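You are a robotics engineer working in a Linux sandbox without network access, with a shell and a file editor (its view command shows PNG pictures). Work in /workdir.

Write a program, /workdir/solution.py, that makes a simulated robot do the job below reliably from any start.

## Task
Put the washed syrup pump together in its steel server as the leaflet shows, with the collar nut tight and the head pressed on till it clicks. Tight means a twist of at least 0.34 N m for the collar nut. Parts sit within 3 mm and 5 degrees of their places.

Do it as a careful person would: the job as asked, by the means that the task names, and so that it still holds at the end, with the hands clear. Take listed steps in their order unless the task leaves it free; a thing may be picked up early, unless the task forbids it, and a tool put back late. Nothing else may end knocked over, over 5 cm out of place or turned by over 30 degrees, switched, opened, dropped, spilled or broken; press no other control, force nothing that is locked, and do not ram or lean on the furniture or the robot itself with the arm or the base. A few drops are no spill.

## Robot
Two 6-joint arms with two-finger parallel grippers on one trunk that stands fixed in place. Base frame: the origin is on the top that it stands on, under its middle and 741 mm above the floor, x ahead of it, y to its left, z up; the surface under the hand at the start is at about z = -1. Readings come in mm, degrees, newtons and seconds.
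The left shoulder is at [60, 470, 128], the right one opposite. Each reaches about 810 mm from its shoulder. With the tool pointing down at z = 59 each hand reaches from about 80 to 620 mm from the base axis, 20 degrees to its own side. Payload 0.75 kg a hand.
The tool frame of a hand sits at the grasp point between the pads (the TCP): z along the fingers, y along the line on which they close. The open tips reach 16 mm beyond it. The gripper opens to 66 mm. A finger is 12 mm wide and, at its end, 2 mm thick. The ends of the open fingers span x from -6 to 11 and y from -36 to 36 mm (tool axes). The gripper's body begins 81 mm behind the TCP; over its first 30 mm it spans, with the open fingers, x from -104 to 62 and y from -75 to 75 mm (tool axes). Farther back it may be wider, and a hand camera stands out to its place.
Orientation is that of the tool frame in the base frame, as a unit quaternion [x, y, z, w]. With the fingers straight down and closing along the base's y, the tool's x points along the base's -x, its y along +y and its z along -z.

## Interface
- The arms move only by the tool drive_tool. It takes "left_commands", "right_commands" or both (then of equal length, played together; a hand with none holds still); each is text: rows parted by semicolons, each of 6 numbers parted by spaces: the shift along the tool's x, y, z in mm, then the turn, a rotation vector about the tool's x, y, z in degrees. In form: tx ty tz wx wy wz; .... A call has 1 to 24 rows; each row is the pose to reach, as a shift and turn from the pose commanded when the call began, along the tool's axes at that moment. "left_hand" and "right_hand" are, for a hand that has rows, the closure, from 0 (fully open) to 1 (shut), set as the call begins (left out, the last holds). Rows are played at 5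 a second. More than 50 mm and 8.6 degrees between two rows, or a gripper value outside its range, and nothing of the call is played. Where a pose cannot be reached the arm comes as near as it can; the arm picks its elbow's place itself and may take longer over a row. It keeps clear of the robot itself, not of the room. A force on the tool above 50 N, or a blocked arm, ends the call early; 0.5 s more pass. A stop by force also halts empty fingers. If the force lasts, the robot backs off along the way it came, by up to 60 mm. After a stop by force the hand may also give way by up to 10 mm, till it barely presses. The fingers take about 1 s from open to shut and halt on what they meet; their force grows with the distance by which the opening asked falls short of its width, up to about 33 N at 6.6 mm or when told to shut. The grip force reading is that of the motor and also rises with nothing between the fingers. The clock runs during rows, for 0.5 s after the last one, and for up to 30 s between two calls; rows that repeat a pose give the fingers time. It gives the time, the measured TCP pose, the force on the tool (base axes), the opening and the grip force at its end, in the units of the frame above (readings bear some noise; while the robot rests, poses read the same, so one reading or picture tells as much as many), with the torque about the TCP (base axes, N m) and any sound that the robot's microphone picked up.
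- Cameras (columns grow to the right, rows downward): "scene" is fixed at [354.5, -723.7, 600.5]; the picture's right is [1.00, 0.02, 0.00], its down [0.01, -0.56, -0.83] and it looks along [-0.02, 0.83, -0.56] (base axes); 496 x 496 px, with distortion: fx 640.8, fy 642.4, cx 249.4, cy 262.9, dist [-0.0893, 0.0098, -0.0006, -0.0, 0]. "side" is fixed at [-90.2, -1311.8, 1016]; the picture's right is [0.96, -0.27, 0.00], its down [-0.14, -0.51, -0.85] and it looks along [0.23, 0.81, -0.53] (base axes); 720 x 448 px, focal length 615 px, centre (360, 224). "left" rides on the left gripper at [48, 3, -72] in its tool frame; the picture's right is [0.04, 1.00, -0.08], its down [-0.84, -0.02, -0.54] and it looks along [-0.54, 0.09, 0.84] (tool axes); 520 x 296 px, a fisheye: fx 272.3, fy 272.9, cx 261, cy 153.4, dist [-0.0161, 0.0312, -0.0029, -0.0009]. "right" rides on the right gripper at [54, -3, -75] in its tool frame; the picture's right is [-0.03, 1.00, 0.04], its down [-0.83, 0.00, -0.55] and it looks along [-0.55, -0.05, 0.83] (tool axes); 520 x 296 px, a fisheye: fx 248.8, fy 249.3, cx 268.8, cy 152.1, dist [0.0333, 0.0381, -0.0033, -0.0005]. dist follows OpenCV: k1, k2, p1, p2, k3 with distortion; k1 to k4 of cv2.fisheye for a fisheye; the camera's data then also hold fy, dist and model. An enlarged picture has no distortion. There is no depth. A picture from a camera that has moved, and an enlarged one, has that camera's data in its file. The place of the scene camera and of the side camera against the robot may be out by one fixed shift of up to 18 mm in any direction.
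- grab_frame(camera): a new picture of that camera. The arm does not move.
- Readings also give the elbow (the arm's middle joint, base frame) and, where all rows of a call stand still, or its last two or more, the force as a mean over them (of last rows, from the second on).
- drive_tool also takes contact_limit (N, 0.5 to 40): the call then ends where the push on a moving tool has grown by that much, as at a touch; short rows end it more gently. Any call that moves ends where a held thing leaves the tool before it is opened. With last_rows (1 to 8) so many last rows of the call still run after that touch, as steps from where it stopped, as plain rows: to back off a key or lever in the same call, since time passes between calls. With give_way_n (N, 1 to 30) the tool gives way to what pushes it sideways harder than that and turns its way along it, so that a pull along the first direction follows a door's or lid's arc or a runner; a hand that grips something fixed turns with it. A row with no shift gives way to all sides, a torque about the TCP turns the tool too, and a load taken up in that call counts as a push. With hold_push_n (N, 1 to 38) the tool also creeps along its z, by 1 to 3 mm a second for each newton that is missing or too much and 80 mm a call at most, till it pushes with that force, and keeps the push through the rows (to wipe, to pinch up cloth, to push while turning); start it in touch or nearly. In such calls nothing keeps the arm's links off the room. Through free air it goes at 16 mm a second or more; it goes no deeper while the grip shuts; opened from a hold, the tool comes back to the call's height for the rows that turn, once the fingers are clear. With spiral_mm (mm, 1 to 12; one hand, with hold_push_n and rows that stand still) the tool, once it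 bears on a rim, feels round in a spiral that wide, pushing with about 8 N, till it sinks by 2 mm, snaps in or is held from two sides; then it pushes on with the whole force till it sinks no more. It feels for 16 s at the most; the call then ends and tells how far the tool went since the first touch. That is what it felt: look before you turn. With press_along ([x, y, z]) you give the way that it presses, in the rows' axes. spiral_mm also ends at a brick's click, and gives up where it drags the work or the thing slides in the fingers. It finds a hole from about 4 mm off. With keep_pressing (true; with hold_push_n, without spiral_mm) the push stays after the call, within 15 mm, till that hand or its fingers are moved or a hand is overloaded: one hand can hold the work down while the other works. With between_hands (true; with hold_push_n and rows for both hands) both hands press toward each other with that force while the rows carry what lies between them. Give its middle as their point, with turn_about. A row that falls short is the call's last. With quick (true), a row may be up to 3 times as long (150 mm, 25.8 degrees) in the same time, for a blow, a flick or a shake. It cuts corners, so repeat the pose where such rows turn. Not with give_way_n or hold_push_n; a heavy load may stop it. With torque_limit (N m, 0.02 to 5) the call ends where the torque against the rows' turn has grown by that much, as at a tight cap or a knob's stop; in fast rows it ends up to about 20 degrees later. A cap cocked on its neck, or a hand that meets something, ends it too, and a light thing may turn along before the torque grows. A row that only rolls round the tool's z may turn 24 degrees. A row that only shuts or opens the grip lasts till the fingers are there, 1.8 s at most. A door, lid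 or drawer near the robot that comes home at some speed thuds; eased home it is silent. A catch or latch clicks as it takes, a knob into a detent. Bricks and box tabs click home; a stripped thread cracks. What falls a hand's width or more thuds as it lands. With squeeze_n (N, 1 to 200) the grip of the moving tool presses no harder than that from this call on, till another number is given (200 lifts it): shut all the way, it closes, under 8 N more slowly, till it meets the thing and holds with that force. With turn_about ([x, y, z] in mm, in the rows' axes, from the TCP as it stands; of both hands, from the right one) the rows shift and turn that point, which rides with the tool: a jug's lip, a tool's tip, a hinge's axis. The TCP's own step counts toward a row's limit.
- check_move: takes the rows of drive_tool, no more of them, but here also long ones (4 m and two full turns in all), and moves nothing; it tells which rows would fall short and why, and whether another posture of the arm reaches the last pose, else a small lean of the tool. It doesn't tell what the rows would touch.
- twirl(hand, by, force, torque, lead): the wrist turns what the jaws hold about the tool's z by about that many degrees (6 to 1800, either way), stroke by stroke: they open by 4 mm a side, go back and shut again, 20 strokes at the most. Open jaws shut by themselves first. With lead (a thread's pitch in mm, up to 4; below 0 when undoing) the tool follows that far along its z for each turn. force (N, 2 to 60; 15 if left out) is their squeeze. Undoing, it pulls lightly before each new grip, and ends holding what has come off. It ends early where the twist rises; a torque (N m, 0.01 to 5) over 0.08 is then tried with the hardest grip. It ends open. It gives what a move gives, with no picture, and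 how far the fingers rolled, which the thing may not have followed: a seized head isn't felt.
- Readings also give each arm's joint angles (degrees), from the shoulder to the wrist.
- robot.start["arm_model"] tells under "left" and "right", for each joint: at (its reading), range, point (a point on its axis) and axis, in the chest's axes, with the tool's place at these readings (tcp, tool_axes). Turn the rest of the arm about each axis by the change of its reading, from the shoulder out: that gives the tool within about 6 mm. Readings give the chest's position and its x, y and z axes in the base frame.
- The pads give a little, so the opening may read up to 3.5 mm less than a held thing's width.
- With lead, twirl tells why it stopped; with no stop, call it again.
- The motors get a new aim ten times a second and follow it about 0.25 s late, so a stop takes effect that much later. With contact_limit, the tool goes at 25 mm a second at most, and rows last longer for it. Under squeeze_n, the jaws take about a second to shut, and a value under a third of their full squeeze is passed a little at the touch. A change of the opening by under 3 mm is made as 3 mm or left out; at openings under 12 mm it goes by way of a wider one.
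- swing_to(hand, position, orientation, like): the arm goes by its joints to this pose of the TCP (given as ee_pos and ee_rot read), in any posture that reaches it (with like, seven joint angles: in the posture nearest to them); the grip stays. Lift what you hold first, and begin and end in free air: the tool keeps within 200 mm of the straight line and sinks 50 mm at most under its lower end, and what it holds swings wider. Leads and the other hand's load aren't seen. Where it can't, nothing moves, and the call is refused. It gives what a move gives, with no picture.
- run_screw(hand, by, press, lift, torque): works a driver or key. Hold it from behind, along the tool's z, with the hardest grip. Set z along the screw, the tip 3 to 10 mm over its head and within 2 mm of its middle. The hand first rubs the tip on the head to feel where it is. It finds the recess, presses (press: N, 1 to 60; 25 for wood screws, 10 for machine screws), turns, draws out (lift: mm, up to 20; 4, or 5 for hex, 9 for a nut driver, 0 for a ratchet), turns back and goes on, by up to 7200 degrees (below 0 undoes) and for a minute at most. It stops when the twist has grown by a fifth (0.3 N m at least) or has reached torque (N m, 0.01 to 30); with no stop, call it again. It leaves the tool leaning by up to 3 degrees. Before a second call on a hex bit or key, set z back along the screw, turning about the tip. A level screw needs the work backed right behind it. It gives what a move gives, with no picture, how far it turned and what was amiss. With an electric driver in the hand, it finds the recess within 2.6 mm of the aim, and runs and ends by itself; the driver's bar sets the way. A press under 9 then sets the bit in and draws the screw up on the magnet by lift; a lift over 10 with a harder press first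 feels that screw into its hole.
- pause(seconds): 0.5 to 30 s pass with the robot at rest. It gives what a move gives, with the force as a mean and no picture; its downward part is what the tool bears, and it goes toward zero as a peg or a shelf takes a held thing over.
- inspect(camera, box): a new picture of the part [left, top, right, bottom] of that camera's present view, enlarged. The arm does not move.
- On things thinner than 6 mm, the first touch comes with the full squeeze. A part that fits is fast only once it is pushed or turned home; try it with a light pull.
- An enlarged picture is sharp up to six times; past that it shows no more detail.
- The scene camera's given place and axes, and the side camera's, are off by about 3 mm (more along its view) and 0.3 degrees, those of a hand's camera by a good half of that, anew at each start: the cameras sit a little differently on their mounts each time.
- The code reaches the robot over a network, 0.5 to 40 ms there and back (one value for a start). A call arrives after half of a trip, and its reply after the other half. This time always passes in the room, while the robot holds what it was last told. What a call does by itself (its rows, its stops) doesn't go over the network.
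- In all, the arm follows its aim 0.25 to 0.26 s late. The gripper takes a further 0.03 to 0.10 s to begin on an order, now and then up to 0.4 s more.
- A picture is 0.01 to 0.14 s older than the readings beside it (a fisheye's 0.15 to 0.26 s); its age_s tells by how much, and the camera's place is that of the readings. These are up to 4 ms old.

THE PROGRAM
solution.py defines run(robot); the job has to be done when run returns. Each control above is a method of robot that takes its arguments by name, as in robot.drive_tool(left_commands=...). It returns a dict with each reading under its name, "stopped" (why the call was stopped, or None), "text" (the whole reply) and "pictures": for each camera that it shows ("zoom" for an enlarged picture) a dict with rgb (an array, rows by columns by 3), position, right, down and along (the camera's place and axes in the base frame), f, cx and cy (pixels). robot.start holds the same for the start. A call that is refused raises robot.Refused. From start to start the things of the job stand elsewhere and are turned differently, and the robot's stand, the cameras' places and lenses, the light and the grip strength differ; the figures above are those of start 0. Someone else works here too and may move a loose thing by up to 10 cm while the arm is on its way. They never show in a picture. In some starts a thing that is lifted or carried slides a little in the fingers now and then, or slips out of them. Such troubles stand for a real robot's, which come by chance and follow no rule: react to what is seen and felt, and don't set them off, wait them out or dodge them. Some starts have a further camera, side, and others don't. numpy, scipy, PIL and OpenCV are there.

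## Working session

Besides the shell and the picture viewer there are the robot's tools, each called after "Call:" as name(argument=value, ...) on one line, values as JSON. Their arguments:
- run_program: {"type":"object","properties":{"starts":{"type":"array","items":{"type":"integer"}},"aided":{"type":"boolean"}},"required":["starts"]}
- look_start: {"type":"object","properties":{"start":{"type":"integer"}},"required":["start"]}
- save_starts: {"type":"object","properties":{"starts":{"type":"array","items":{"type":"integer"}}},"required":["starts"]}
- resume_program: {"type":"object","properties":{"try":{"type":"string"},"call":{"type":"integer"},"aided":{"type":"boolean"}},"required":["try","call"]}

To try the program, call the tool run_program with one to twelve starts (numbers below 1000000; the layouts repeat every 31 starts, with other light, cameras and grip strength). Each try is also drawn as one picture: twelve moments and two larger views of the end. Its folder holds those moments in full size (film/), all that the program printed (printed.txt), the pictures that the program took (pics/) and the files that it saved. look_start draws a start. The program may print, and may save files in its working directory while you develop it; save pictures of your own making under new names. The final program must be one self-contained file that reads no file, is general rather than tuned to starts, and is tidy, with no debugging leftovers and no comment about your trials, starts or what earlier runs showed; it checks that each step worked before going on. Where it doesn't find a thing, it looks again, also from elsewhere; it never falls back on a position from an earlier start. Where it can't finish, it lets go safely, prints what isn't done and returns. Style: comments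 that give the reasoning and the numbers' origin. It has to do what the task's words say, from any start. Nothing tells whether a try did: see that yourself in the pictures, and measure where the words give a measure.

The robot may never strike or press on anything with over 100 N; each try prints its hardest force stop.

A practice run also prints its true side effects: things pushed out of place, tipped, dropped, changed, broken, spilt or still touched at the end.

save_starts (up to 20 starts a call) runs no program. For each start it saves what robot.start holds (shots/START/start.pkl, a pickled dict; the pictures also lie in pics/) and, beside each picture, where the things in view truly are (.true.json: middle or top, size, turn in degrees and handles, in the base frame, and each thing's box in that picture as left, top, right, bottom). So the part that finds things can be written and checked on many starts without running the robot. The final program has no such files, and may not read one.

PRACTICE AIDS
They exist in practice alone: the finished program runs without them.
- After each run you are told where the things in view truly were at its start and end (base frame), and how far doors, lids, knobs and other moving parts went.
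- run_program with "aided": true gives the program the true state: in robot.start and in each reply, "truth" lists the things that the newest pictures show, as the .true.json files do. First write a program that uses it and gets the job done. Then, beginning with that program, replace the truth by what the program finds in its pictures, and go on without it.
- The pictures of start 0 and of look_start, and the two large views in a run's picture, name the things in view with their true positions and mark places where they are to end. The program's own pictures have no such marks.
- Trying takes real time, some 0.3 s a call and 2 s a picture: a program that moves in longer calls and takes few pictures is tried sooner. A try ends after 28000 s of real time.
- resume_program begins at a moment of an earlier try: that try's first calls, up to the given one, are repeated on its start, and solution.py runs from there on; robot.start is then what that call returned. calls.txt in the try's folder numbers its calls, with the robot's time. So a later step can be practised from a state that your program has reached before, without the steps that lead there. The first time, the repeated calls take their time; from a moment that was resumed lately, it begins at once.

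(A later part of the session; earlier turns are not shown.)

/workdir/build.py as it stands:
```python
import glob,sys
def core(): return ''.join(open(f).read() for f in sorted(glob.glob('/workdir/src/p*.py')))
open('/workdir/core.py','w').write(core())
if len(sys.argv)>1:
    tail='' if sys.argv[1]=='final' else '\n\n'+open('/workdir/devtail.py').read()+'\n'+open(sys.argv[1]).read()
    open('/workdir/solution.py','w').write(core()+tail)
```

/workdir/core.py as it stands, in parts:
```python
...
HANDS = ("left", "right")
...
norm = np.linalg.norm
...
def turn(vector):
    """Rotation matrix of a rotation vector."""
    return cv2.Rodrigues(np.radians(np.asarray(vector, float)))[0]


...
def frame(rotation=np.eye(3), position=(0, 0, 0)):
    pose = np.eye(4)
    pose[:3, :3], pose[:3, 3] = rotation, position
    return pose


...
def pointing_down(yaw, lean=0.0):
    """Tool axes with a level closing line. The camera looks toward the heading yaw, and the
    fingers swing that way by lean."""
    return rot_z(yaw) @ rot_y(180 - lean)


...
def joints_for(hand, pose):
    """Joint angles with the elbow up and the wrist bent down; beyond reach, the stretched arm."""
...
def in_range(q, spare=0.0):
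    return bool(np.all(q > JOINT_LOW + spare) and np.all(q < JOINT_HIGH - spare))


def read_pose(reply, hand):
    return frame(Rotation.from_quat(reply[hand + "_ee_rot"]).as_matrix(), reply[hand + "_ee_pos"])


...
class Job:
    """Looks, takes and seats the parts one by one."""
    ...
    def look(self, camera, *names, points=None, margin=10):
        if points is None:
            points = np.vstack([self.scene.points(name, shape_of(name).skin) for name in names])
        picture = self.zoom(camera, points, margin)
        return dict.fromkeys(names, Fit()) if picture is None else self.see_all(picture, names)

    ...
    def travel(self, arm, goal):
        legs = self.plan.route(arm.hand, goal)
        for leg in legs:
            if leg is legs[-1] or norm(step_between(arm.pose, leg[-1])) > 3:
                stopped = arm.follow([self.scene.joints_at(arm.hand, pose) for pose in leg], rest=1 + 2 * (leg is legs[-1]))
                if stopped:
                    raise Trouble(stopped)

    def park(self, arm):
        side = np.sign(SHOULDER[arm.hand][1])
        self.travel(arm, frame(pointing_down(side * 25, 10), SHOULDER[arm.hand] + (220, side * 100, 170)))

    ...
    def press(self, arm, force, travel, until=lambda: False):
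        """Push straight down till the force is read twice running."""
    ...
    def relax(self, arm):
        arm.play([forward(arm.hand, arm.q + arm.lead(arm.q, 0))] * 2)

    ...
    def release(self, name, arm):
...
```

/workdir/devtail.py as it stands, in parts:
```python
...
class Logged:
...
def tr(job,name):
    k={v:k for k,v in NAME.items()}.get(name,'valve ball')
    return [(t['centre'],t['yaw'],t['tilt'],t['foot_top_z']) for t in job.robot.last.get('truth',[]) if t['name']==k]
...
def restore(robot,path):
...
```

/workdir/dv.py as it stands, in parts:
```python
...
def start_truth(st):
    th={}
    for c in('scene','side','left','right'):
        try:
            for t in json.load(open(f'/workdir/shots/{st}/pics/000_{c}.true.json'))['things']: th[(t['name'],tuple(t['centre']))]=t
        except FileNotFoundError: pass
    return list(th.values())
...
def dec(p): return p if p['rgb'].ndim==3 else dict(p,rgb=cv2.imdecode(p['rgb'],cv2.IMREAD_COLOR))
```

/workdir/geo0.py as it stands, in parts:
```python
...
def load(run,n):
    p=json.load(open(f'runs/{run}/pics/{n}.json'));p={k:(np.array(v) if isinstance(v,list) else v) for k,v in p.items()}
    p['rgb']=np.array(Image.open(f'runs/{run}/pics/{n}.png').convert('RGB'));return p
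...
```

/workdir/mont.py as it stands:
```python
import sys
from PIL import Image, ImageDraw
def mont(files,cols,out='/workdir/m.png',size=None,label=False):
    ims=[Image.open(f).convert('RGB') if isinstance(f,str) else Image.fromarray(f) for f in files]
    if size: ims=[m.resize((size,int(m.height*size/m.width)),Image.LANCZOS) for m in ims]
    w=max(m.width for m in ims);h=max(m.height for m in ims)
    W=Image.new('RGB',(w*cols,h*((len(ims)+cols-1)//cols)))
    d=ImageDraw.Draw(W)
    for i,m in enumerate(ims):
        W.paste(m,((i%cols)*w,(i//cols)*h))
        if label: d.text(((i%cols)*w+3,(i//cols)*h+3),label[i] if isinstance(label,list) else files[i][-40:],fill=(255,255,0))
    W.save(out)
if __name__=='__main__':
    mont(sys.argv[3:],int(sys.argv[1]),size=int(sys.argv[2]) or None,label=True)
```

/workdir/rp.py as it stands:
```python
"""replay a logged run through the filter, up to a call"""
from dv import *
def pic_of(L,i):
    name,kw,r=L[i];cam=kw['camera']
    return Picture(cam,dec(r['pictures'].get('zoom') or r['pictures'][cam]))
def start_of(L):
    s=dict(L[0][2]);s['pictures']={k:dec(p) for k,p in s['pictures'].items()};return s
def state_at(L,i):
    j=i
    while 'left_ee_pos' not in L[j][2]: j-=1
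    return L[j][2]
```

Call:
resume_program(try="017_start0", call=232, aided=true)

```text
start 0: the program ran to its end; ended at 810 s after 323 calls; force stops 0; side effects: none; picture: runs/022_start0/film.png
truly, at the start (base frame, mm): syrup server middle [210.0, -220.0, 48.0], turned 171.0 degrees; server lid middle [376.0, 213.0, 14.0], turned 129.0 degrees; pump cylinder middle [425.0, -15.0, 49.0], turned 98.0 degrees; valve ball middle [278.0, 126.0, 6.0], turned 143.0 degrees; pump spring middle [514.0, 163.0, 21.0], turned 98.0 degrees; pump plunger middle [325.0, 95.0, 50.0], turned 1.0 degrees; portion ring middle [374.0, -103.0, 6.0], turned -32.0 degrees; valve ball middle [211.0, -37.0, 6.0], turned 92.0 degrees; collar nut middle [409.0, -187.0, 10.0], turned -19.0 degrees; pump head middle [151.0, 29.0, 14.0], turned -66.0 degrees; ball rest middle [291.0, -3.0, 3.0], turned -94.0 degrees; leaflet middle [652.0, 49.0, 123.0], turned -87.0 degrees; scrap tray middle [334.0, -402.0, 9.0], turned -107.0 degrees; letter tile middle [293.0, 342.0, 6.0], turned -58.0 degrees; letter tile middle [206.0, 345.0, 6.0], turned -100.0 degrees; letter tile middle [385.0, 403.0, 6.0], turned 25.0 degrees
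truly, at the end (base frame, mm): syrup server middle [210.0, -220.0, 48.0], turned 171.0 degrees; server lid middle [210.0, -220.0, 104.0], turned 81.0 degrees; pump cylinder middle [210.0, -220.0, 78.0], turned 108.0 degrees; pump spring middle [211.0, -220.0, 61.0], turned 132.0 degrees; pump plunger middle [210.0, -220.0, 134.0], turned -6.0 degrees; portion ring middle [210.0, -220.0, 139.0], turned -22.0 degrees; collar nut middle [210.0, -220.0, 121.0], turned 116.0 degrees; pump head middle [206.0, -244.0, 190.0], turned -9.0 degrees; letter tile middle [204.0, 481.0, 6.0], turned -95.0 degrees; letter tile middle [342.0, 465.0, 6.0], turned -128.0 degrees; letter board middle [338.0, 704.0, 8.0], turned -87.0 degrees; letter tile middle [416.0, 483.0, 6.0], turned -83.0 degrees; scrap tray middle [334.0, -402.0, 9.0], turned -107.0 degrees; letter tile middle [222.0, 407.0, 6.0], turned -1.0 degrees; ball rest middle [291.0, -3.0, 3.0], turned -94.0 degrees; letter tile middle [385.0, 403.0, 6.0], turned 25.0 degrees
  0.   -1.25 -0.19  0.17  0.15]
ring down 5 [-0.65 -0.08  1.78  0.05  0.04 -0.22] [2.4, 3.6, 1.8] None
ring down 25 [-0.71 -0.82  2.53 -0.06  0.23 -0.23] [-1.3, -0.4, 2.9] None
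ring down 45 [-0.34 -0.28  1.72 -0.13  0.18 -0.17] [0.8, 0.2, 2.1] None
ring down 64 [-0.39 -0.17  1.83 -0.04  0.09 -0.03] [0.1, -0.1, 2.3] None
ring rests [-0.64 -0.78  0.4   0.67 -0.54 -0.  ]
TRUE [([211.0, -220.0, 139.0], -22.0, 0, [132.0, 145.0])] [([210.0, -220.0, 104.0], 81.0, 0, [89.0, 119.0])] [([210.0, -220.0, 151.0], -6.0, 0, [100.0, 202.0])]
CK ring call 222
outlet ball way ('right', np.float64(70.73514762896639), 0)
outlet ball gripped 11.2 14.4 [ 0.04  1.    1.05 -1.03  0.75  0.29]
outlet ball above [-0.09 -0.05  1.22  0.18  0.1   0.13]
outlet ball rests [-0.12 -0.42 -3.13  0.43 -0.29  0.  ]
TRUE [([210.0, -220.0, 40.0], -97.0, 106, [29.0, 50.0]), ([210.0, -220.0, 194.0], 84.0, 16, [185.0, 202.0])] [([210.0, -220.0, 104.0], 81.0, 0, [89.0, 119.0])] [([210.0, -220.0, 151.0], -6.0, 0, [100.0, 202.0])]
CK outletball call 261
head way ('right', np.float64(17.436164229438887), 10)
head gripped 43.2 32.9 [ 0.8  -0.03  0.11  0.34 -0.27 -0.31]
CK headheld call 273
head above [-0.53 -0.12  0.14  1.22 -0.6  -0.  ]
head down 4 [-1.66 -0.82  2.43  0.77 -0.22 -0.03] [0.8, 0.1, -1.0] stopped in row 4 (right hand): the force
CK headon call 303
  press [-0.   -0.   -0.1  -0.01 -0.01  0.16] [0.6, 0.3, 1.5] []
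  press [ 0.57  0.59 -2.37  0.15 -0.18  0.08] [2.2, 1.4, 3.8] []
  press [ 0.95  1.08 -4.36  0.3  -0.19  0.02] [1.5, 1.8, 7.2] []
  press [ 0.33  0.66 -7.58  0.33 -0.02 -0.04] [1.6, 3.0, 7.5] []
  press [  0.21   0.74 -10.69   0.42   0.05  -0.01] [0.9, 1.8, 6.9] []
  press [  0.02  -0.25 -13.56   0.     0.01   0.08] [3.0, 2.4, 7.2] []
  press [ -0.4   -0.05 -16.24   0.08  -0.08   0.09] [2.1, 2.8, 6.8] []
  press [ -0.4   -0.15 -16.44   0.08  -0.07   0.09] [1.2, 1.2, 7.7] []
  press [ -0.22   0.06 -19.5    0.08  -0.23   0.01] [0.7, 0.8, 8.6] []
  press [  0.34   0.16 -22.37   0.21  -0.41   0.11] [0.8, 2.7, 6.6] []
  press [  0.81   0.53 -23.78   0.53  -0.45   0.2 ] [0.5, 0.2, 11.1] []
  press [  1.1    0.5  -24.3    0.71  -0.27  -0.1 ] [2.7, 2.0, 16.4] []
  press [  0.99   0.92 -25.15   0.79  -0.52  -0.21] [1.2, 0.2, 16.1] []
[([206.0, -244.0, 189.0], -9.0, 2, [173.0, 206.0])] [([210.0, -220.0, 134.0], -6.0, 1, [83.0, 185.0])]
head rests [  0.04   0.57 -10.41   0.93  -0.38   0.08]
[([206.0, -244.0, 190.0], -9.0, 2, [173.0, 206.0])] [([210.0, -220.0, 134.0], -6.0, 0, [83.0, 185.0])]
```

```bash
cd /workdir/runs/022_start0 && head -48 printed.txt | sed 's/np.float64//g'| cut -c1-190; tail -12 fits.txt | cut -c1-110;  python3 ../../mont.py 4 400 $(ls v*.jpg | tail -12 | sed -n '2p;5p;6p;8p;9p;10p;11p;12p'); cd ../..; python3 - <<'E'
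from rp import *
for i,(n,kw,r) in enumerate(load('022')):
    for l in r.get('text','').split('\n'):
        if i and ('heard' in l or 'stopped' in l): print(i,l[:260],r.get('heard'))
E
```

```text
plunger way ('right', (64.9114314720316), 20)
plunger gripped 16.8 18.6 [-0.06 -0.06 -1.14  0.12  0.25  0.26]
plunger above [ 0.15  0.21 -0.34 -0.39 -0.56  2.23]
plunger down 5 [ 0.31 -0.52  2.08  0.03 -0.1   0.08] [1.5, 3.6, 2.8] None
plunger down 25 [ 0.36 -0.06  9.99  0.23 -0.08 -0.18] [0.0, -0.1, -4.0] stopped in row 5 (right hand): the force
  press [ 0.2   0.09  0.5  -0.   -0.   -0.  ] [0.0, 0.9, 0.5] []
  press [ 0.07  0.63 -1.66  0.12 -0.19 -0.  ] [0.1, 1.1, 2.3] []
  press [ 0.55  1.44 -1.95  0.33 -0.33  0.  ] [0.6, 0.7, 7.2] []
  press [ 0.71  0.82 -4.96  0.58 -0.33  0.11] [1.4, 2.7, 7.9] []
  press [ 0.41  0.93 -5.65  0.59 -0.33  0.11] [0.6, 2.1, 7.5] []
  press [ 0.5   1.06 -6.22  0.55 -0.48  0.09] [-0.4, 0.7, 5.9] []
  press [-0.28 -0.46 -9.74  0.21 -0.13  0.07] [1.6, 2.4, 7.8] []
  press [ -0.18  -0.15 -10.54   0.16  -0.01  -0.07] [0.2, 0.3, 6.9] []
  press [ -0.1   -0.03 -12.74   0.16  -0.01  -0.06] [-0.3, 0.1, 7.8] []
plunger rests [-0.15 -0.01 11.03  1.83  1.93  0.  ]
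TRUE [([210.0, -221.0, 151.0], -6.0, 0, [100.0, 202.0])] [([210.0, -221.0, 104.0], 81.0, 0, [89.0, 119.0])] [([210.0, -221.0, 151.0], -6.0, 0, [100.0, 202.0])]
CK plunger call 59
nut way ('right', (39.123874221253566), 0)
nut gripped 53.5 32.5 [ 0.71  1.19  0.53 -0.16  0.94  0.35]
nut above [ 0.07 -0.11  0.16  0.04 -0.13 -0.01]
nut down 5 [ 0.58 -0.06 -0.29  0.05 -0.11  0.05] [-1.2, -0.7, 2.1] None
nut down 25 [ 0.22 -1.13  0.1   0.26  0.06  0.09] [-0.3, 0.1, 1.5] None
nut down 45 [ 0.04 -1.57  1.59  0.14  0.16  0.05] [0.0, 0.3, 2.8] None
nut down 62 [ 0.24 -1.22  1.32  0.16  0.21  0.17] [-0.6, 1.0, 2.7] None
stroke 0 149.00791044573532 -30.992089554264673
  press [ 0.28  0.5  -0.4   0.24 -0.1   0.01] [1.4, 2.0, -0.2] []
  press [ 0.27  0.51 -0.39  0.32 -0.18 -0.15] [2.8, 0.6, 5.9] []
  press [ 0.26  0.5  -0.49  0.55 -0.28 -0.24] [2.2, 1.5, 4.4] []
  press [ 0.25  0.51 -0.48  0.63 -0.37 -0.23] [-0.4, -1.1, 5.1] []
  press [ 0.25  0.51 -0.48  0.63 -0.37 -0.23] [1.1, 0.8, 6.4] []
  press [ 0.25  0.51 -0.48  0.63 -0.37 -0.23] [-0.1, -0.2, 4.3] []
  press [ 0.15  0.42 -0.47  0.7  -0.45 -0.14] [-0.5, -1.4, 4.7] []
  press [ 0.16  0.43 -0.47  0.54 -0.44 -0.15] [-0.9, -1.2, 6.0] []
  press [ 0.18  0.31 -0.61  0.31 -0.18  0.01] [-2.2, -1.0, 8.1] []
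  press [ 0.18  0.31 -0.61  0.31 -0.18  0.01] [-3.1, -0.8, 9.5] []
  creep [-1.2, -1.6, 9.7] 0.09 0.6
  creep [-0.9, -0.8, 9.5] 0.23 0.8
  creep [-1.4, -2.6, 8.9] 0.33 0.8
  creep [-0.8, -0.9, 10.4] 0.38 1.0
  creep [-3.0, -1.4, 9.1] 0.49 1.2
  creep [-1.9, -1.6, 7.9] 0.54 1.2
twists [-0.25  0.11 19.35]
relaxed [-0.6, -0.2, 6.0] [-0.08, 0.28, 0.02]
TRUE [([210.0, -220.0, 121.0], 116.0, 0, [109.0, 132.0])] [([210.0, -220.0, 104.0], 81.0, 0, [89.0, 119.0])] [([211.0, -220.0, 151.0], -6.0, 0, [100.0, 202.0])]
CK nut call 181
ring way ('right', (49.48503193621599), 5)
ring gripped 28.4 12.9 [ 0.3   0.85 -0.07  0.4  -0.63  0.13]
ring above [ 0.04  0.   -1.25 -0.19  0.17  0.15]
  #267 r hea:90/0.6
  #273 r hea:87/0.5
  #277 r hea:86/0.4 plu:39/1.0! rin:43/0.1! lid:86/2.7 ser:84/4.2 nut:19/0.3! out:33/1.1!
  #278 r plu:47/1.4 hea:87/1.3 ser:76/1.4 lid:53/0.7 rin:59/1.9 nut:43/0.9! out:21/0.5!
  #279 r hea:85/0.5 plu:45/0.8! rin:46/4.3 nut:21/0.4! lid:87/1.9 ser:90/1.8 out:19/1.2!
  #282 r hea:84/0.4 plu:56/1.8 nut:72/3.2 rin:34/1.3! lid:59/2.5 ser:94/3.5
  #283 s hea:71/2.1 plu:97/0.7 rin:92/3.2 nut:97/1.8
  #292 r hea:83/0.3 plu:62/1.3 nut:72/0.5 rin:42/1.6! ser:92/2.3 lid:58/2.4
  #293 s hea:70/1.6 plu:93/0.3 rin:94/1.0 nut:97/0.7
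  #303 r hea:84/0.5 plu:0/0.0! nut:74/1.7 rin:48/3.1 lid:57/2.0 ser:96/1.7
  #322 r hea:82/3.4 nut:68/0.6 rin:43/3.9! ser:88/1.4 lid:70/1.7
  #323 r hea:94/1.0 nut:79/1.8 rin:8/0.6! lid:58/2.4 ser:98/2.7
43 stopped in row 5 (right hand): the force on the tool changed by as much as was asked; the commanded pose now lies on the row's line, as far along as the tool got None
153 stopped in row 18 (right hand): the torque grew by the amount asked; the commanded pose is now the measured one None
302 stopped in row 4 (right hand): the force on the tool changed by as much as was asked; the commanded pose now lies on the row's line, as far along as the tool got None
```

View /workdir/m.png

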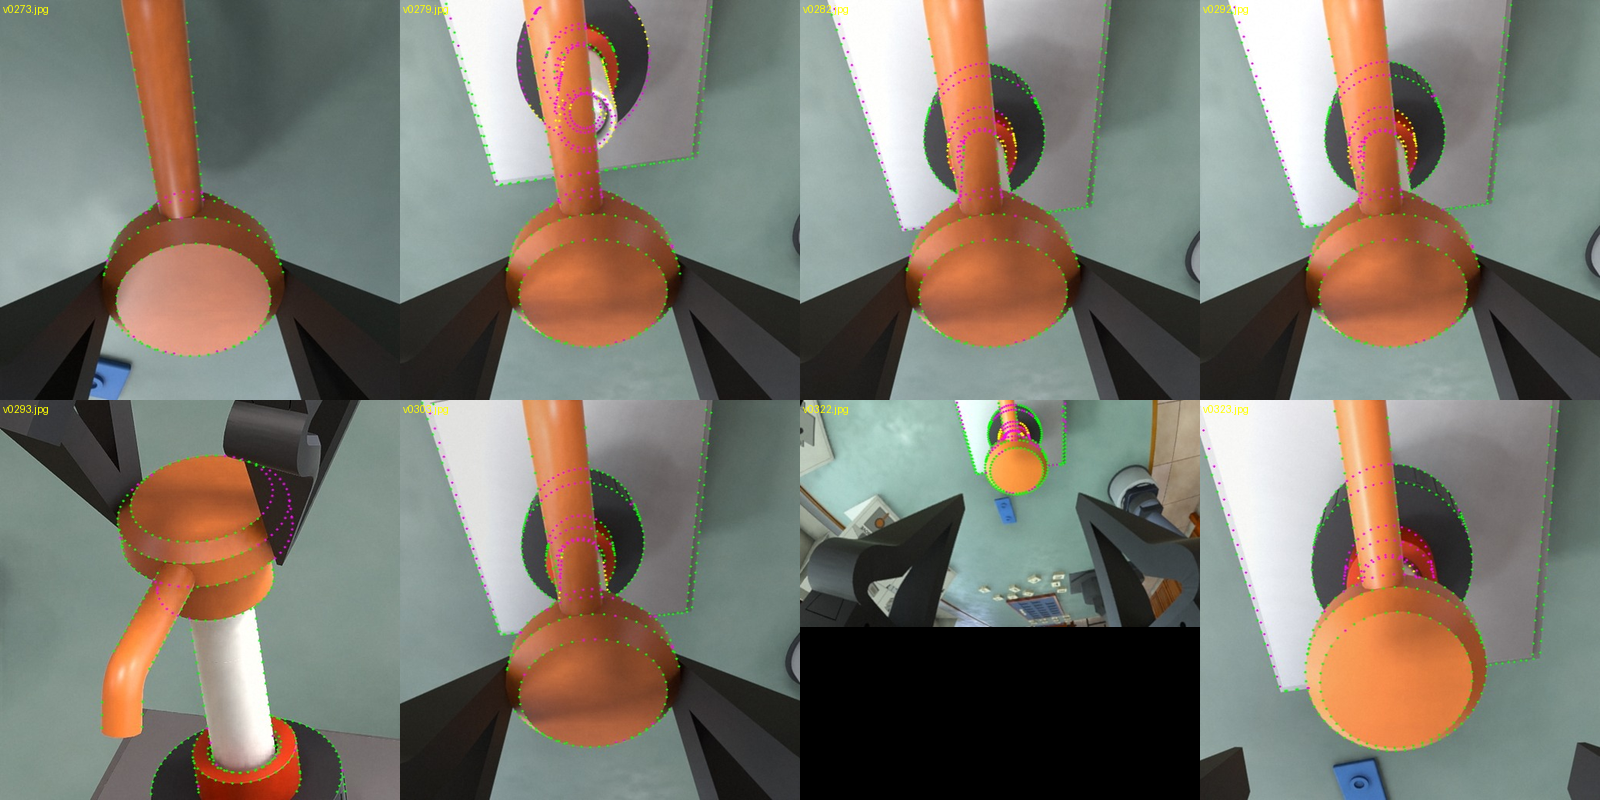

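```bash
cd /workdir
cat > t19.py <<'E'
from rp import *
L=load('022');h='right'
def rows(kw): return np.array([[float(v) for v in r.split()] for r in kw[h+'_commands'].split(';')])
for s in (43,153,302):
    C=read_pose(L[s][2],h);print('stop',s,L[s][2][h+'_force'],read_pose(state_at(L,s-1),h)[:3,3],C[:3,3],rows(L[s][1])[-1])
    k=0
    for i in range(s+1,len(L)):
        n,kw,r=L[i]
        if h+'_commands' in kw:
            R=rows(kw)[-1];C=C@frame(turn(R[3:]),R[:3]);k+=1
            if k<3 or norm(R)>70: print('  ',i,np.round(R),joints_for(h,C)-joints_for(h,read_pose(r,h)),r[h+'_force'])
            if r['stopped'] or k>45: break
E
python3 t19.py; cat > e9.py <<'E'
def run(robot):
    job=restore(robot,'022*/ck_headon.pkl');sc=job.scene;pl=job.plan;h='right';a=job.arms[h]
    job.press(a,40,45,lambda:'click' in a.reply['text'].lower());job.robot.grab_frame(camera='scene');print(tr(job,'head'),tr(job,'plunger'))
    job.relax(a);job.release('head',a);print(tr(job,'head'),tr(job,'plunger'));job.look('scene','head','plunger')
E
python3 build.py e9.py; tail -1 runs/022_start0/calls.txt
```

```text
stop 43 [0.0, -0.1, -4.0] [ 209.5 -223.1  219.9] [ 209.7 -223.1  207.8] [ 7.758  1.321 26.571 -0.279  1.492 -0.058]
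   45 [ 1. -0.  3.  0.  0.  0.] [ 0.026  0.021  0.656  0.004 -0.678 -0.002] [0.0, 0.9, 0.5]
   46 [ 1. -0.  3. -0. -0. -0.] [-0.148  0.069  0.732  0.185 -0.594 -0.228] [0.1, 1.1, 2.3]
   61 [ -91. -161.  161.    3.   20.   20.] [-0.266  0.579  0.211 -0.372 -0.124  0.187] [-4.3, -3.6, -0.3]
   64 [-0. -1. 72.  0.  0.  0.] [-0.044  0.373  1.277 -0.511 -0.967  0.29 ] [1.2, 0.7, 1.5]
   74 [  -2.   10. -181.   -0.    2.   -1.] [-0.051 -0.352  1.129 -0.477 -0.521 -0.325] [-5.8, -3.8, -3.9]
   75 [136. 117.   3.   1.  -0. -20.] [-0.054 -1.253  1.095 -0.034 -0.701 -0.199] [3.0, 3.9, 2.4]
   94 [  3.   1.  -8.   2.  -1. -91.] [ 0.013 -1.012  1.095 -0.155 -0.568 -0.155] [2.3, 2.9, 0.6]
stop 153 [-0.1, -0.5, -0.1] [ 206.2 -221.7  131.3] [ 209.  -220.4  131.1] [ 3.047 -5.14   5.079 -0.477  1.634 93.969]
   154 [0. 0. 0. 0. 0. 0.] [-0.107 -0.001  0.003  0.114 -0.031 -0.069] [0.0, -0.7, 0.2]
   155 [-1. -1.  4. -0.  1.  5.] [-0.074  0.594 -0.316  0.037  0.202  0.318] [-2.6, -3.7, 1.1]
   179 [  1.   4. -79.   0.  -1.  -1.] [-0.02  -0.75  -0.807 -0.057  0.396  0.111] [-0.6, 0.8, -3.1]
   184 [-151. -128.    1.    2.   -5.   24.] [-0.11   0.106 -0.109 -0.267 -0.252  0.2  ] [-3.6, -5.2, -3.8]
   185 [ 10.  -5. 104.  -0.   0.   1.] [-0.044  0.514 -0.1   -0.263 -0.287  0.133] [1.2, 2.3, 1.2]
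   187 [ 3. -4. 75.  0.  0.  0.] [-0.091  0.849 -0.506 -0.223  0.314  0.341] [0.1, 0.8, 2.7]
   196 [ -20.    7. -180.   -0.    2.   -1.] [-0.012  0.629 -1.087 -0.025  0.52  -0.113] [-5.0, -5.1, -4.2]
   197 [168.  61. -15.  -1.  -1.  -9.] [ 0.065 -0.995  0.351 -0.175 -0.245 -0.028] [2.3, 3.9, 1.6]
stop 302 [0.8, 0.1, -1.0] [ 207.8 -222.3  236.9] [ 206.9 -222.7  231.7] [ 1.724  1.034 10.473 -0.447  1.49   0.21 ]
   304 [ 1. -0.  3.  0.  0.  0.] [ 0.004 -0.001  0.555 -0.004 -0.558  0.106] [0.6, 0.3, 1.5]
   305 [ 1. -0.  3.  0. -0.  0.] [-0.021 -0.012  0.678  0.066 -0.446  0.063] [2.2, 1.4, 3.8]
555 809.8 s inspect
```

Call:
resume_program(try="022_start0", call=535, aided=true)

```text
start 0: the program ran to its end; ended at 830 s after 39 calls; force stops 0; side effects: none; picture: runs/023_start0/film.png
truly, at the start (base frame, mm): syrup server middle [210.0, -220.0, 48.0], turned 171.0 degrees; server lid middle [376.0, 213.0, 14.0], turned 129.0 degrees; pump cylinder middle [425.0, -15.0, 49.0], turned 98.0 degrees; valve ball middle [278.0, 126.0, 6.0], turned 143.0 degrees; pump spring middle [514.0, 163.0, 21.0], turned 98.0 degrees; pump plunger middle [325.0, 95.0, 50.0], turned 1.0 degrees; portion ring middle [374.0, -103.0, 6.0], turned -32.0 degrees; valve ball middle [211.0, -37.0, 6.0], turned 92.0 degrees; collar nut middle [409.0, -187.0, 10.0], turned -19.0 degrees; pump head middle [151.0, 29.0, 14.0], turned -66.0 degrees; ball rest middle [291.0, -3.0, 3.0], turned -94.0 degrees; leaflet middle [652.0, 49.0, 123.0], turned -87.0 degrees; scrap tray middle [334.0, -402.0, 9.0], turned -107.0 degrees; letter tile middle [293.0, 342.0, 6.0], turned -58.0 degrees; letter tile middle [206.0, 345.0, 6.0], turned -100.0 degrees; letter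 tile middle [385.0, 403.0, 6.0], turned 25.0 degrees
truly, at the end (base frame, mm): syrup server middle [210.0, -220.0, 48.0], turned 171.0 degrees; server lid middle [210.0, -220.0, 104.0], turned 81.0 degrees; pump cylinder middle [210.0, -220.0, 78.0], turned 108.0 degrees; pump plunger middle [210.0, -220.0, 134.0], turned -4.0 degrees; portion ring middle [210.0, -220.0, 139.0], turned -20.0 degrees; collar nut middle [210.0, -220.0, 121.0], turned 116.0 degrees; pump head middle [208.0, -244.0, 185.0], turned -6.0 degrees; letter tile middle [204.0, 481.0, 6.0], turned -95.0 degrees; letter tile middle [342.0, 465.0, 6.0], turned -128.0 degrees; scrap tray middle [334.0, -402.0, 9.0], turned -107.0 degrees; letter board middle [338.0, 704.0, 8.0], turned -87.0 degrees; letter tile middle [416.0, 483.0, 6.0], turned -83.0 degrees; letter tile middle [222.0, 407.0, 6.0], turned -1.0 degrees; ball rest middle [291.0, -3.0, 3.0], turned -94.0 degrees; letter tile middle [385.0, 403.0, 6.0], turned 25.0 degrees; letter tile middle [483.0, 483.0, 6.0], turned -74.0 degrees
  press [ 0.29 -0.01 -0.2  -0.01 -0.01  0.16] [0.9, -0.8, 2.8] []
  press [ 0.47  0.79 -1.87  0.31 -0.2   0.08] [1.7, 0.6, 2.7] []
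  press [ 0.35  0.68 -5.76  0.31 -0.19  0.03] [1.4, 1.7, 8.1] []
  press [ 0.53  0.45 -7.68  0.32 -0.03  0.12] [1.6, 1.6, 7.2] []
  press [ 0.43  0.14 -9.29  0.25  0.07 -0.02] [1.0, 1.0, 6.9] []
  press [ -0.77   0.07 -12.24  -0.07  -0.06   0.06] [0.5, 1.2, 6.9] []
  press [ -0.49   0.07 -15.02   0.01  -0.14  -0.01] [-0.4, 1.4, 6.5] []
  press [  0.29   0.06 -17.11   0.07  -0.23   0.08] [0.6, 0.2, 6.8] []
  press [  0.56   0.21 -18.94   0.4   -0.1    0.03] [-0.4, -0.4, 4.3] []
  press [  0.34  -0.09 -21.83   0.41  -0.1    0.04] [2.2, 2.6, 7.7] []
  press [  0.52   0.21 -23.41   0.48  -0.18   0.05] [2.2, 0.9, 12.4] []
  press [  0.81   0.63 -23.77   0.54  -0.43   0.04] [1.1, 0.8, 12.2] []
  press [  1.09   1.04 -24.84   0.7   -0.6   -0.06] [2.3, 1.2, 19.3] []
  press [  1.38   1.34 -25.43   0.77  -0.69  -0.06] [2.7, 0.2, 20.3] []
  press [  0.48  -0.07 -28.73   0.54  -0.57  -0.11] [1.8, 0.9, 16.8] []
  press [  0.68   0.1  -29.57   0.41  -0.22  -0.24] [2.5, 1.6, 19.9] []
  press [  0.85   1.11 -29.75   0.72  -0.43  -0.02] [2.0, 0.2, 26.5] []
  press [  1.13   1.6  -29.94   0.94  -0.55   0.08] [2.8, 0.4, 34.0] []
  press [  1.13   1.61 -30.02   0.86  -0.61  -0.02] [3.2, 0.3, 34.5] []
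  press [  0.94   1.3  -30.14   0.72  -0.43  -0.01] [3.2, 1.1, 33.9] []
  press [  0.24   0.9  -31.15   0.65  -0.33  -0.17] [3.0, 2.8, 38.3] []
  press [  0.24   0.69 -31.25   0.65  -0.33  -0.17] [1.7, 0.3, 36.1] []
  press [  0.15   0.7  -31.33   0.56  -0.41  -0.08] [3.4, 1.2, 38.1] []
  press [  0.15   0.39 -31.44   0.48  -0.33   0.08] [2.9, 1.3, 36.3] []
  press [  0.05   0.29 -31.44   0.48  -0.33   0.08] [2.2, 1.4, 38.1] []
  press [  0.05  -0.11 -31.62   0.4   -0.39  -0.09] [2.2, 1.0, 36.0] []
  press [  0.06  -0.11 -32.64   0.08  -0.2    0.01] [1.7, 1.5, 37.7] []
  press [  0.06  -0.11 -32.84   0.09  -0.2    0.08] [1.5, 1.2, 37.4] []
  press [  0.06  -0.01 -32.94   0.09  -0.2    0.08] [1.4, 1.2, 39.1] []
  press [  0.05  -0.56 -33.99   0.12   0.15  -0.21] [1.5, 2.5, 40.2] []
  press [  0.15  -0.36 -34.6    0.05   0.24  -0.2 ] [2.4, 0.9, 40.5] []
[([206.0, -245.0, 185.0], -6.0, 1, [169.0, 201.0])] [([209.0, -220.0, 134.0], -4.0, 1, [82.0, 185.0])]
head rests [0. 0. 0. 0. 0. 0.]
[([208.0, -244.0, 185.0], -6.0, 0, [171.0, 200.0])] [([210.0, -220.0, 134.0], -4.0, 0, [83.0, 185.0])]
```

```bash
cd /workdir && python3 - <<'E'
from rp import *
L=load('023')
for i,(n,kw,r) in enumerate(L):
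    for l in r.get('text','').split('\n'):
        if i and not l.startswith(('left','right','chest','t:','taken')): print(i,l[:260])
print([k for k in L[15][2]])
for i in(13,14,15,16,17,31,33,34,35): print(i,[(t['centre'],t['tilt'],t['foot_top_z']) for t in L[i][2].get('truth',[]) if t['name']=='pump head'],L[i][2].get('right_opening'))
print([t for t in L[-1][2]['truth'] if t['name']=='pump head'])
mont([dec(L[-1][2]['pictures']['zoom'])['rgb'],dec(L[-2][2]['pictures']['zoom'])['rgb']],2)
E
ls pics | head; ls runs/00[2-5]*/ | head -40 | tr '\n' ' '
```

```text
15 heard: snap
38 2.29 times; it has an f, cx and cy of its own
39 4.01 times; it has an f, cx and cy of its own
['stopped', 'text', 't', 'left_ee_pos', 'left_ee_rot', 'left_force', 'left_mean force', 'left_moment', 'left_opening', 'left_grasp_force', 'left_joint angles', 'left_elbow', 'right_ee_pos', 'right_ee_rot', 'right_force', 'right_mean force', 'right_moment', 'right_opening', 'right_grasp_force', 'right_joint angles', 'right_elbow', "right joints allow a turn about the tool's z of", 'chest position', 'chest axes', 'heard', 'truth', 'pictures']
13 [([206.0, -244.0, 190.0], 2, [173.0, 206.0])] 43.2
14 [([206.0, -244.0, 189.0], 2, [173.0, 205.0])] 43.2
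15 [([205.0, -245.0, 186.0], 2, [170.0, 202.0])] 43.2
16 [([205.0, -245.0, 185.0], 1, [169.0, 201.0])] 43.2
17 [([206.0, -244.0, 185.0], 1, [170.0, 201.0])] 43.2
31 [([206.0, -245.0, 185.0], 1, [169.0, 201.0])] 43.2
33 [([206.0, -245.0, 185.0], 1, [169.0, 201.0])] 42.9
34 [([208.0, -244.0, 185.0], 0, [171.0, 200.0])] 63.0
35 [([208.0, -244.0, 185.0], 0, [171.0, 200.0])] 63.0
[{'name': 'pump head', 'centre': [208.0, -244.0, 185.0], 'size': [45.0, 93.0, 29.0], 'yaw': -6.0, 'tilt': 0, 'foot_top_z': [171.0, 200.0]}]
runs/002_start0/: a1.png a2.png a3.png a4.png a5.png b0.png calls.txt film.png printed.txt solution.py  runs/003_start0/: c0.png c1.png c10.png c11.png c2.png c3.png c4.png c5.png c6.png c7.png c8.png c9.png calls.txt film.png printed.txt solution.py  runs/004_start0/: calls.txt film.png log.pkl printed.txt s0.png s1.png s10.png s2.png s3.png 
```

View /workdir/m.png

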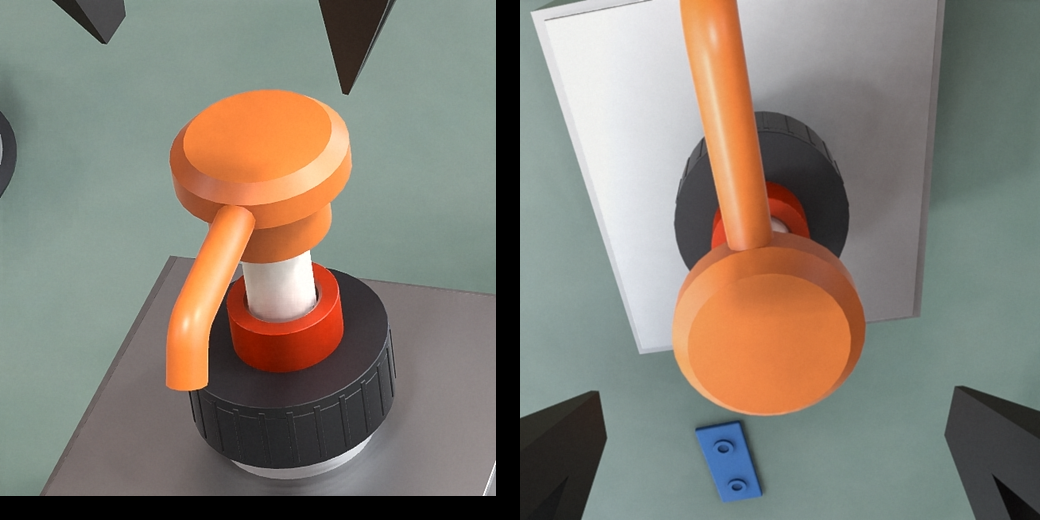

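```bash
cd /workdir
python3 - <<'E'
from dv import *
import collections
d=collections.defaultdict(list)
for st in range(20):
    for t in start_truth(st): d[t['name']].append(t['size']+t['centre'][:2])
for k,v in d.items():
    v=np.array(v);print(k,len(v),v.min(0),v.max(0))
mont([f'shots/{s}/pics/000_scene.png' for s in(1,2,3,5,7,8,10,13,16,19)],5,size=400,label=[str(s) for s in(1,2,3,5,7,8,10,13,16,19)])
E
```

```text
syrup server 19 [ 115.  115.   93.  210. -392.] [123. 123.  99. 467. 324.]
server lid 19 [ 110.  110.   28.  140. -117.] [117. 117.  30. 509. 439.]
pump cylinder 19 [  41.   41.   95.  151. -237.] [ 44.  44. 101. 550. 317.]
valve ball 37 [  12.   12.   12.   92. -313.] [ 13.  13.  13. 578. 336.]
pump spring 19 [ 24.  23.  41. 255. -32.] [ 26.  25.  44. 548. 522.]
pump plunger 19 [  26.   26.   97.  196. -470.] [ 28.  28. 103. 521. 343.]
portion ring 19 [  28.   28.   13.  127. -388.] [ 30.  30.  14. 557. 231.]
collar nut 19 [  52.   52.   21.  109. -353.] [ 56.  56.  23. 484. 180.]
pump head 19 [  43.   89.   28.  107. -482.] [ 46.  95.  30. 468. 169.]
ball rest 17 [  71.   30.    7.  221. -194.] [ 82.  35.   8. 295. 213.]
leaflet 11 [ 388.  178.  245.  509. -539.] [455. 209. 287. 687. 199.]
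scrap tray 14 [  85.  102.   20.  195. -549.] [  95.  117.   23.  334. -226.]
letter tile 69 [ 30.  37.  13. 170. 133.] [ 35.  43.  15. 541. 629.]
letter board 2 [321. 215.  16. 341. 471.] [341. 222.  18. 366. 589.]
```

View /workdir/m.png

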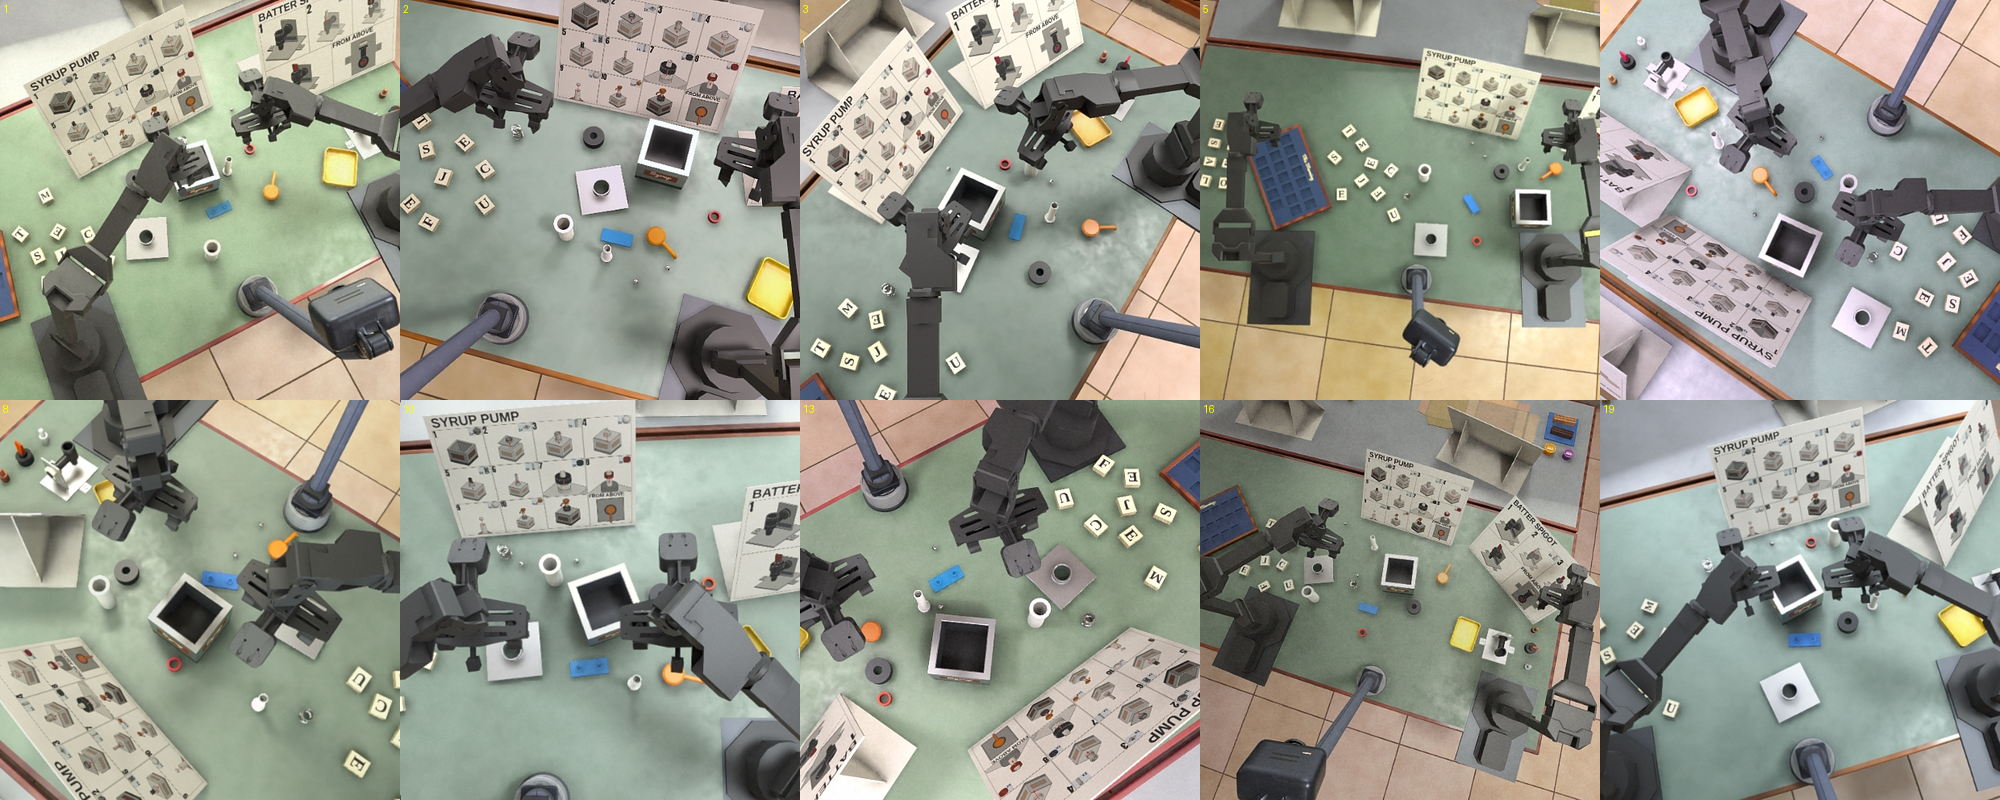

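```bash
cd /workdir && python3 - <<'E'
from dv import *
for st in range(20):
    try: s=pickle.load(open(f'shots/{st}/start.pkl','rb'))
    except Exception: continue
    print(st,np.round(s['left_ee_pos']).astype(int),np.round(s['right_ee_pos']).astype(int),end=' | ')
print()
for x,y,z,yaw,lean in[(200,200,320,0,-6),(330,210,320,0,12),(450,450,320,0,8),(290,470,320,0,0),(400,250,320,-60,20),(240,130,320,-75,15)]:
    q=joints_for('left',frame(pointing_down(yaw,lean),(x,y,z)));print(q.round(),in_range(q,5))
E
```

```text
0 [349  62 245] [ 298 -191  289] | 1 [270 107 287] [ 329 -131  237] | 2 [351  53 240] [ 339 -383  268] | 3 [335 114 240] [ 304 -182  242] | 4 [282 345 372] [ 395 -470  204] | 5 [396 471 267] [ 380 -425  271] | 6 [290   7 238] [ 397 -408  280] | 7 [341  96 237] [ 306 -179  282] | 8 [339 104 239] [ 313 -167  239] | 9 [300 470 314] [ 276 -315  317] | 10 [284  60 289] [ 275 -223  312] | 11 [348  69 238] [ 314 -165  239] | 12 [397 469 299] [ 295 -296  303] | 13 [332 124 238] [ 318 -158  239] | 14 [294 199 268] [345 -81 241] | 15 [373 384 236] [ 396 -470  205] | 16 [327 261 245] [ 396 -470  204] | 17 [266 117 290] [ 336 -115  237] | 18 [280 218 329] [288 -29 242] | 19 [346  78 237] [ 314 -164  238] | 
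[-59.  -6.  80.  -5. 110. -61.] True
[-49.  -0.  73.   9.  99. -47.] True
[ -3.   3.  68.   0. 100.  -3.] True
[  0. -22.  94.   0. 108.   0.] True
[-28.  -1.  75. -11.  88.  31.] True
[-60.  -3.  77.  -4.  91.  14.] True
```

```bash
cd /workdir && cat > e10.py <<'E'
class Wall:
    def distance(s,p): return np.minimum(p[:,2]-110,np.maximum(440-p[:,0],p[:,2]-285))
def run(robot):
    job=Job(Logged(robot));sc=job.scene;job.plan.clutter=[Wall()];R=job.robot
    for h in HANDS: job.park(job.arms[h])
    R.grab_frame(camera='scene')
    for h in HANDS:
        s=1 if h=='left' else -1
        for x,y,yaw,lean in[(290,470,0,0),(450,450,0,8),(330,210,0,12),(400,250,-60,20),(200,200,0,-6)]:
            job.travel(job.arms[h],frame(pointing_down(s*yaw,lean),(x,s*y,335)));R.grab_frame(camera=h)
        job.park(job.arms[h])
    R.grab_frame(camera='scene')
E
python3 build.py e10.py
```

```text
(no output)
```

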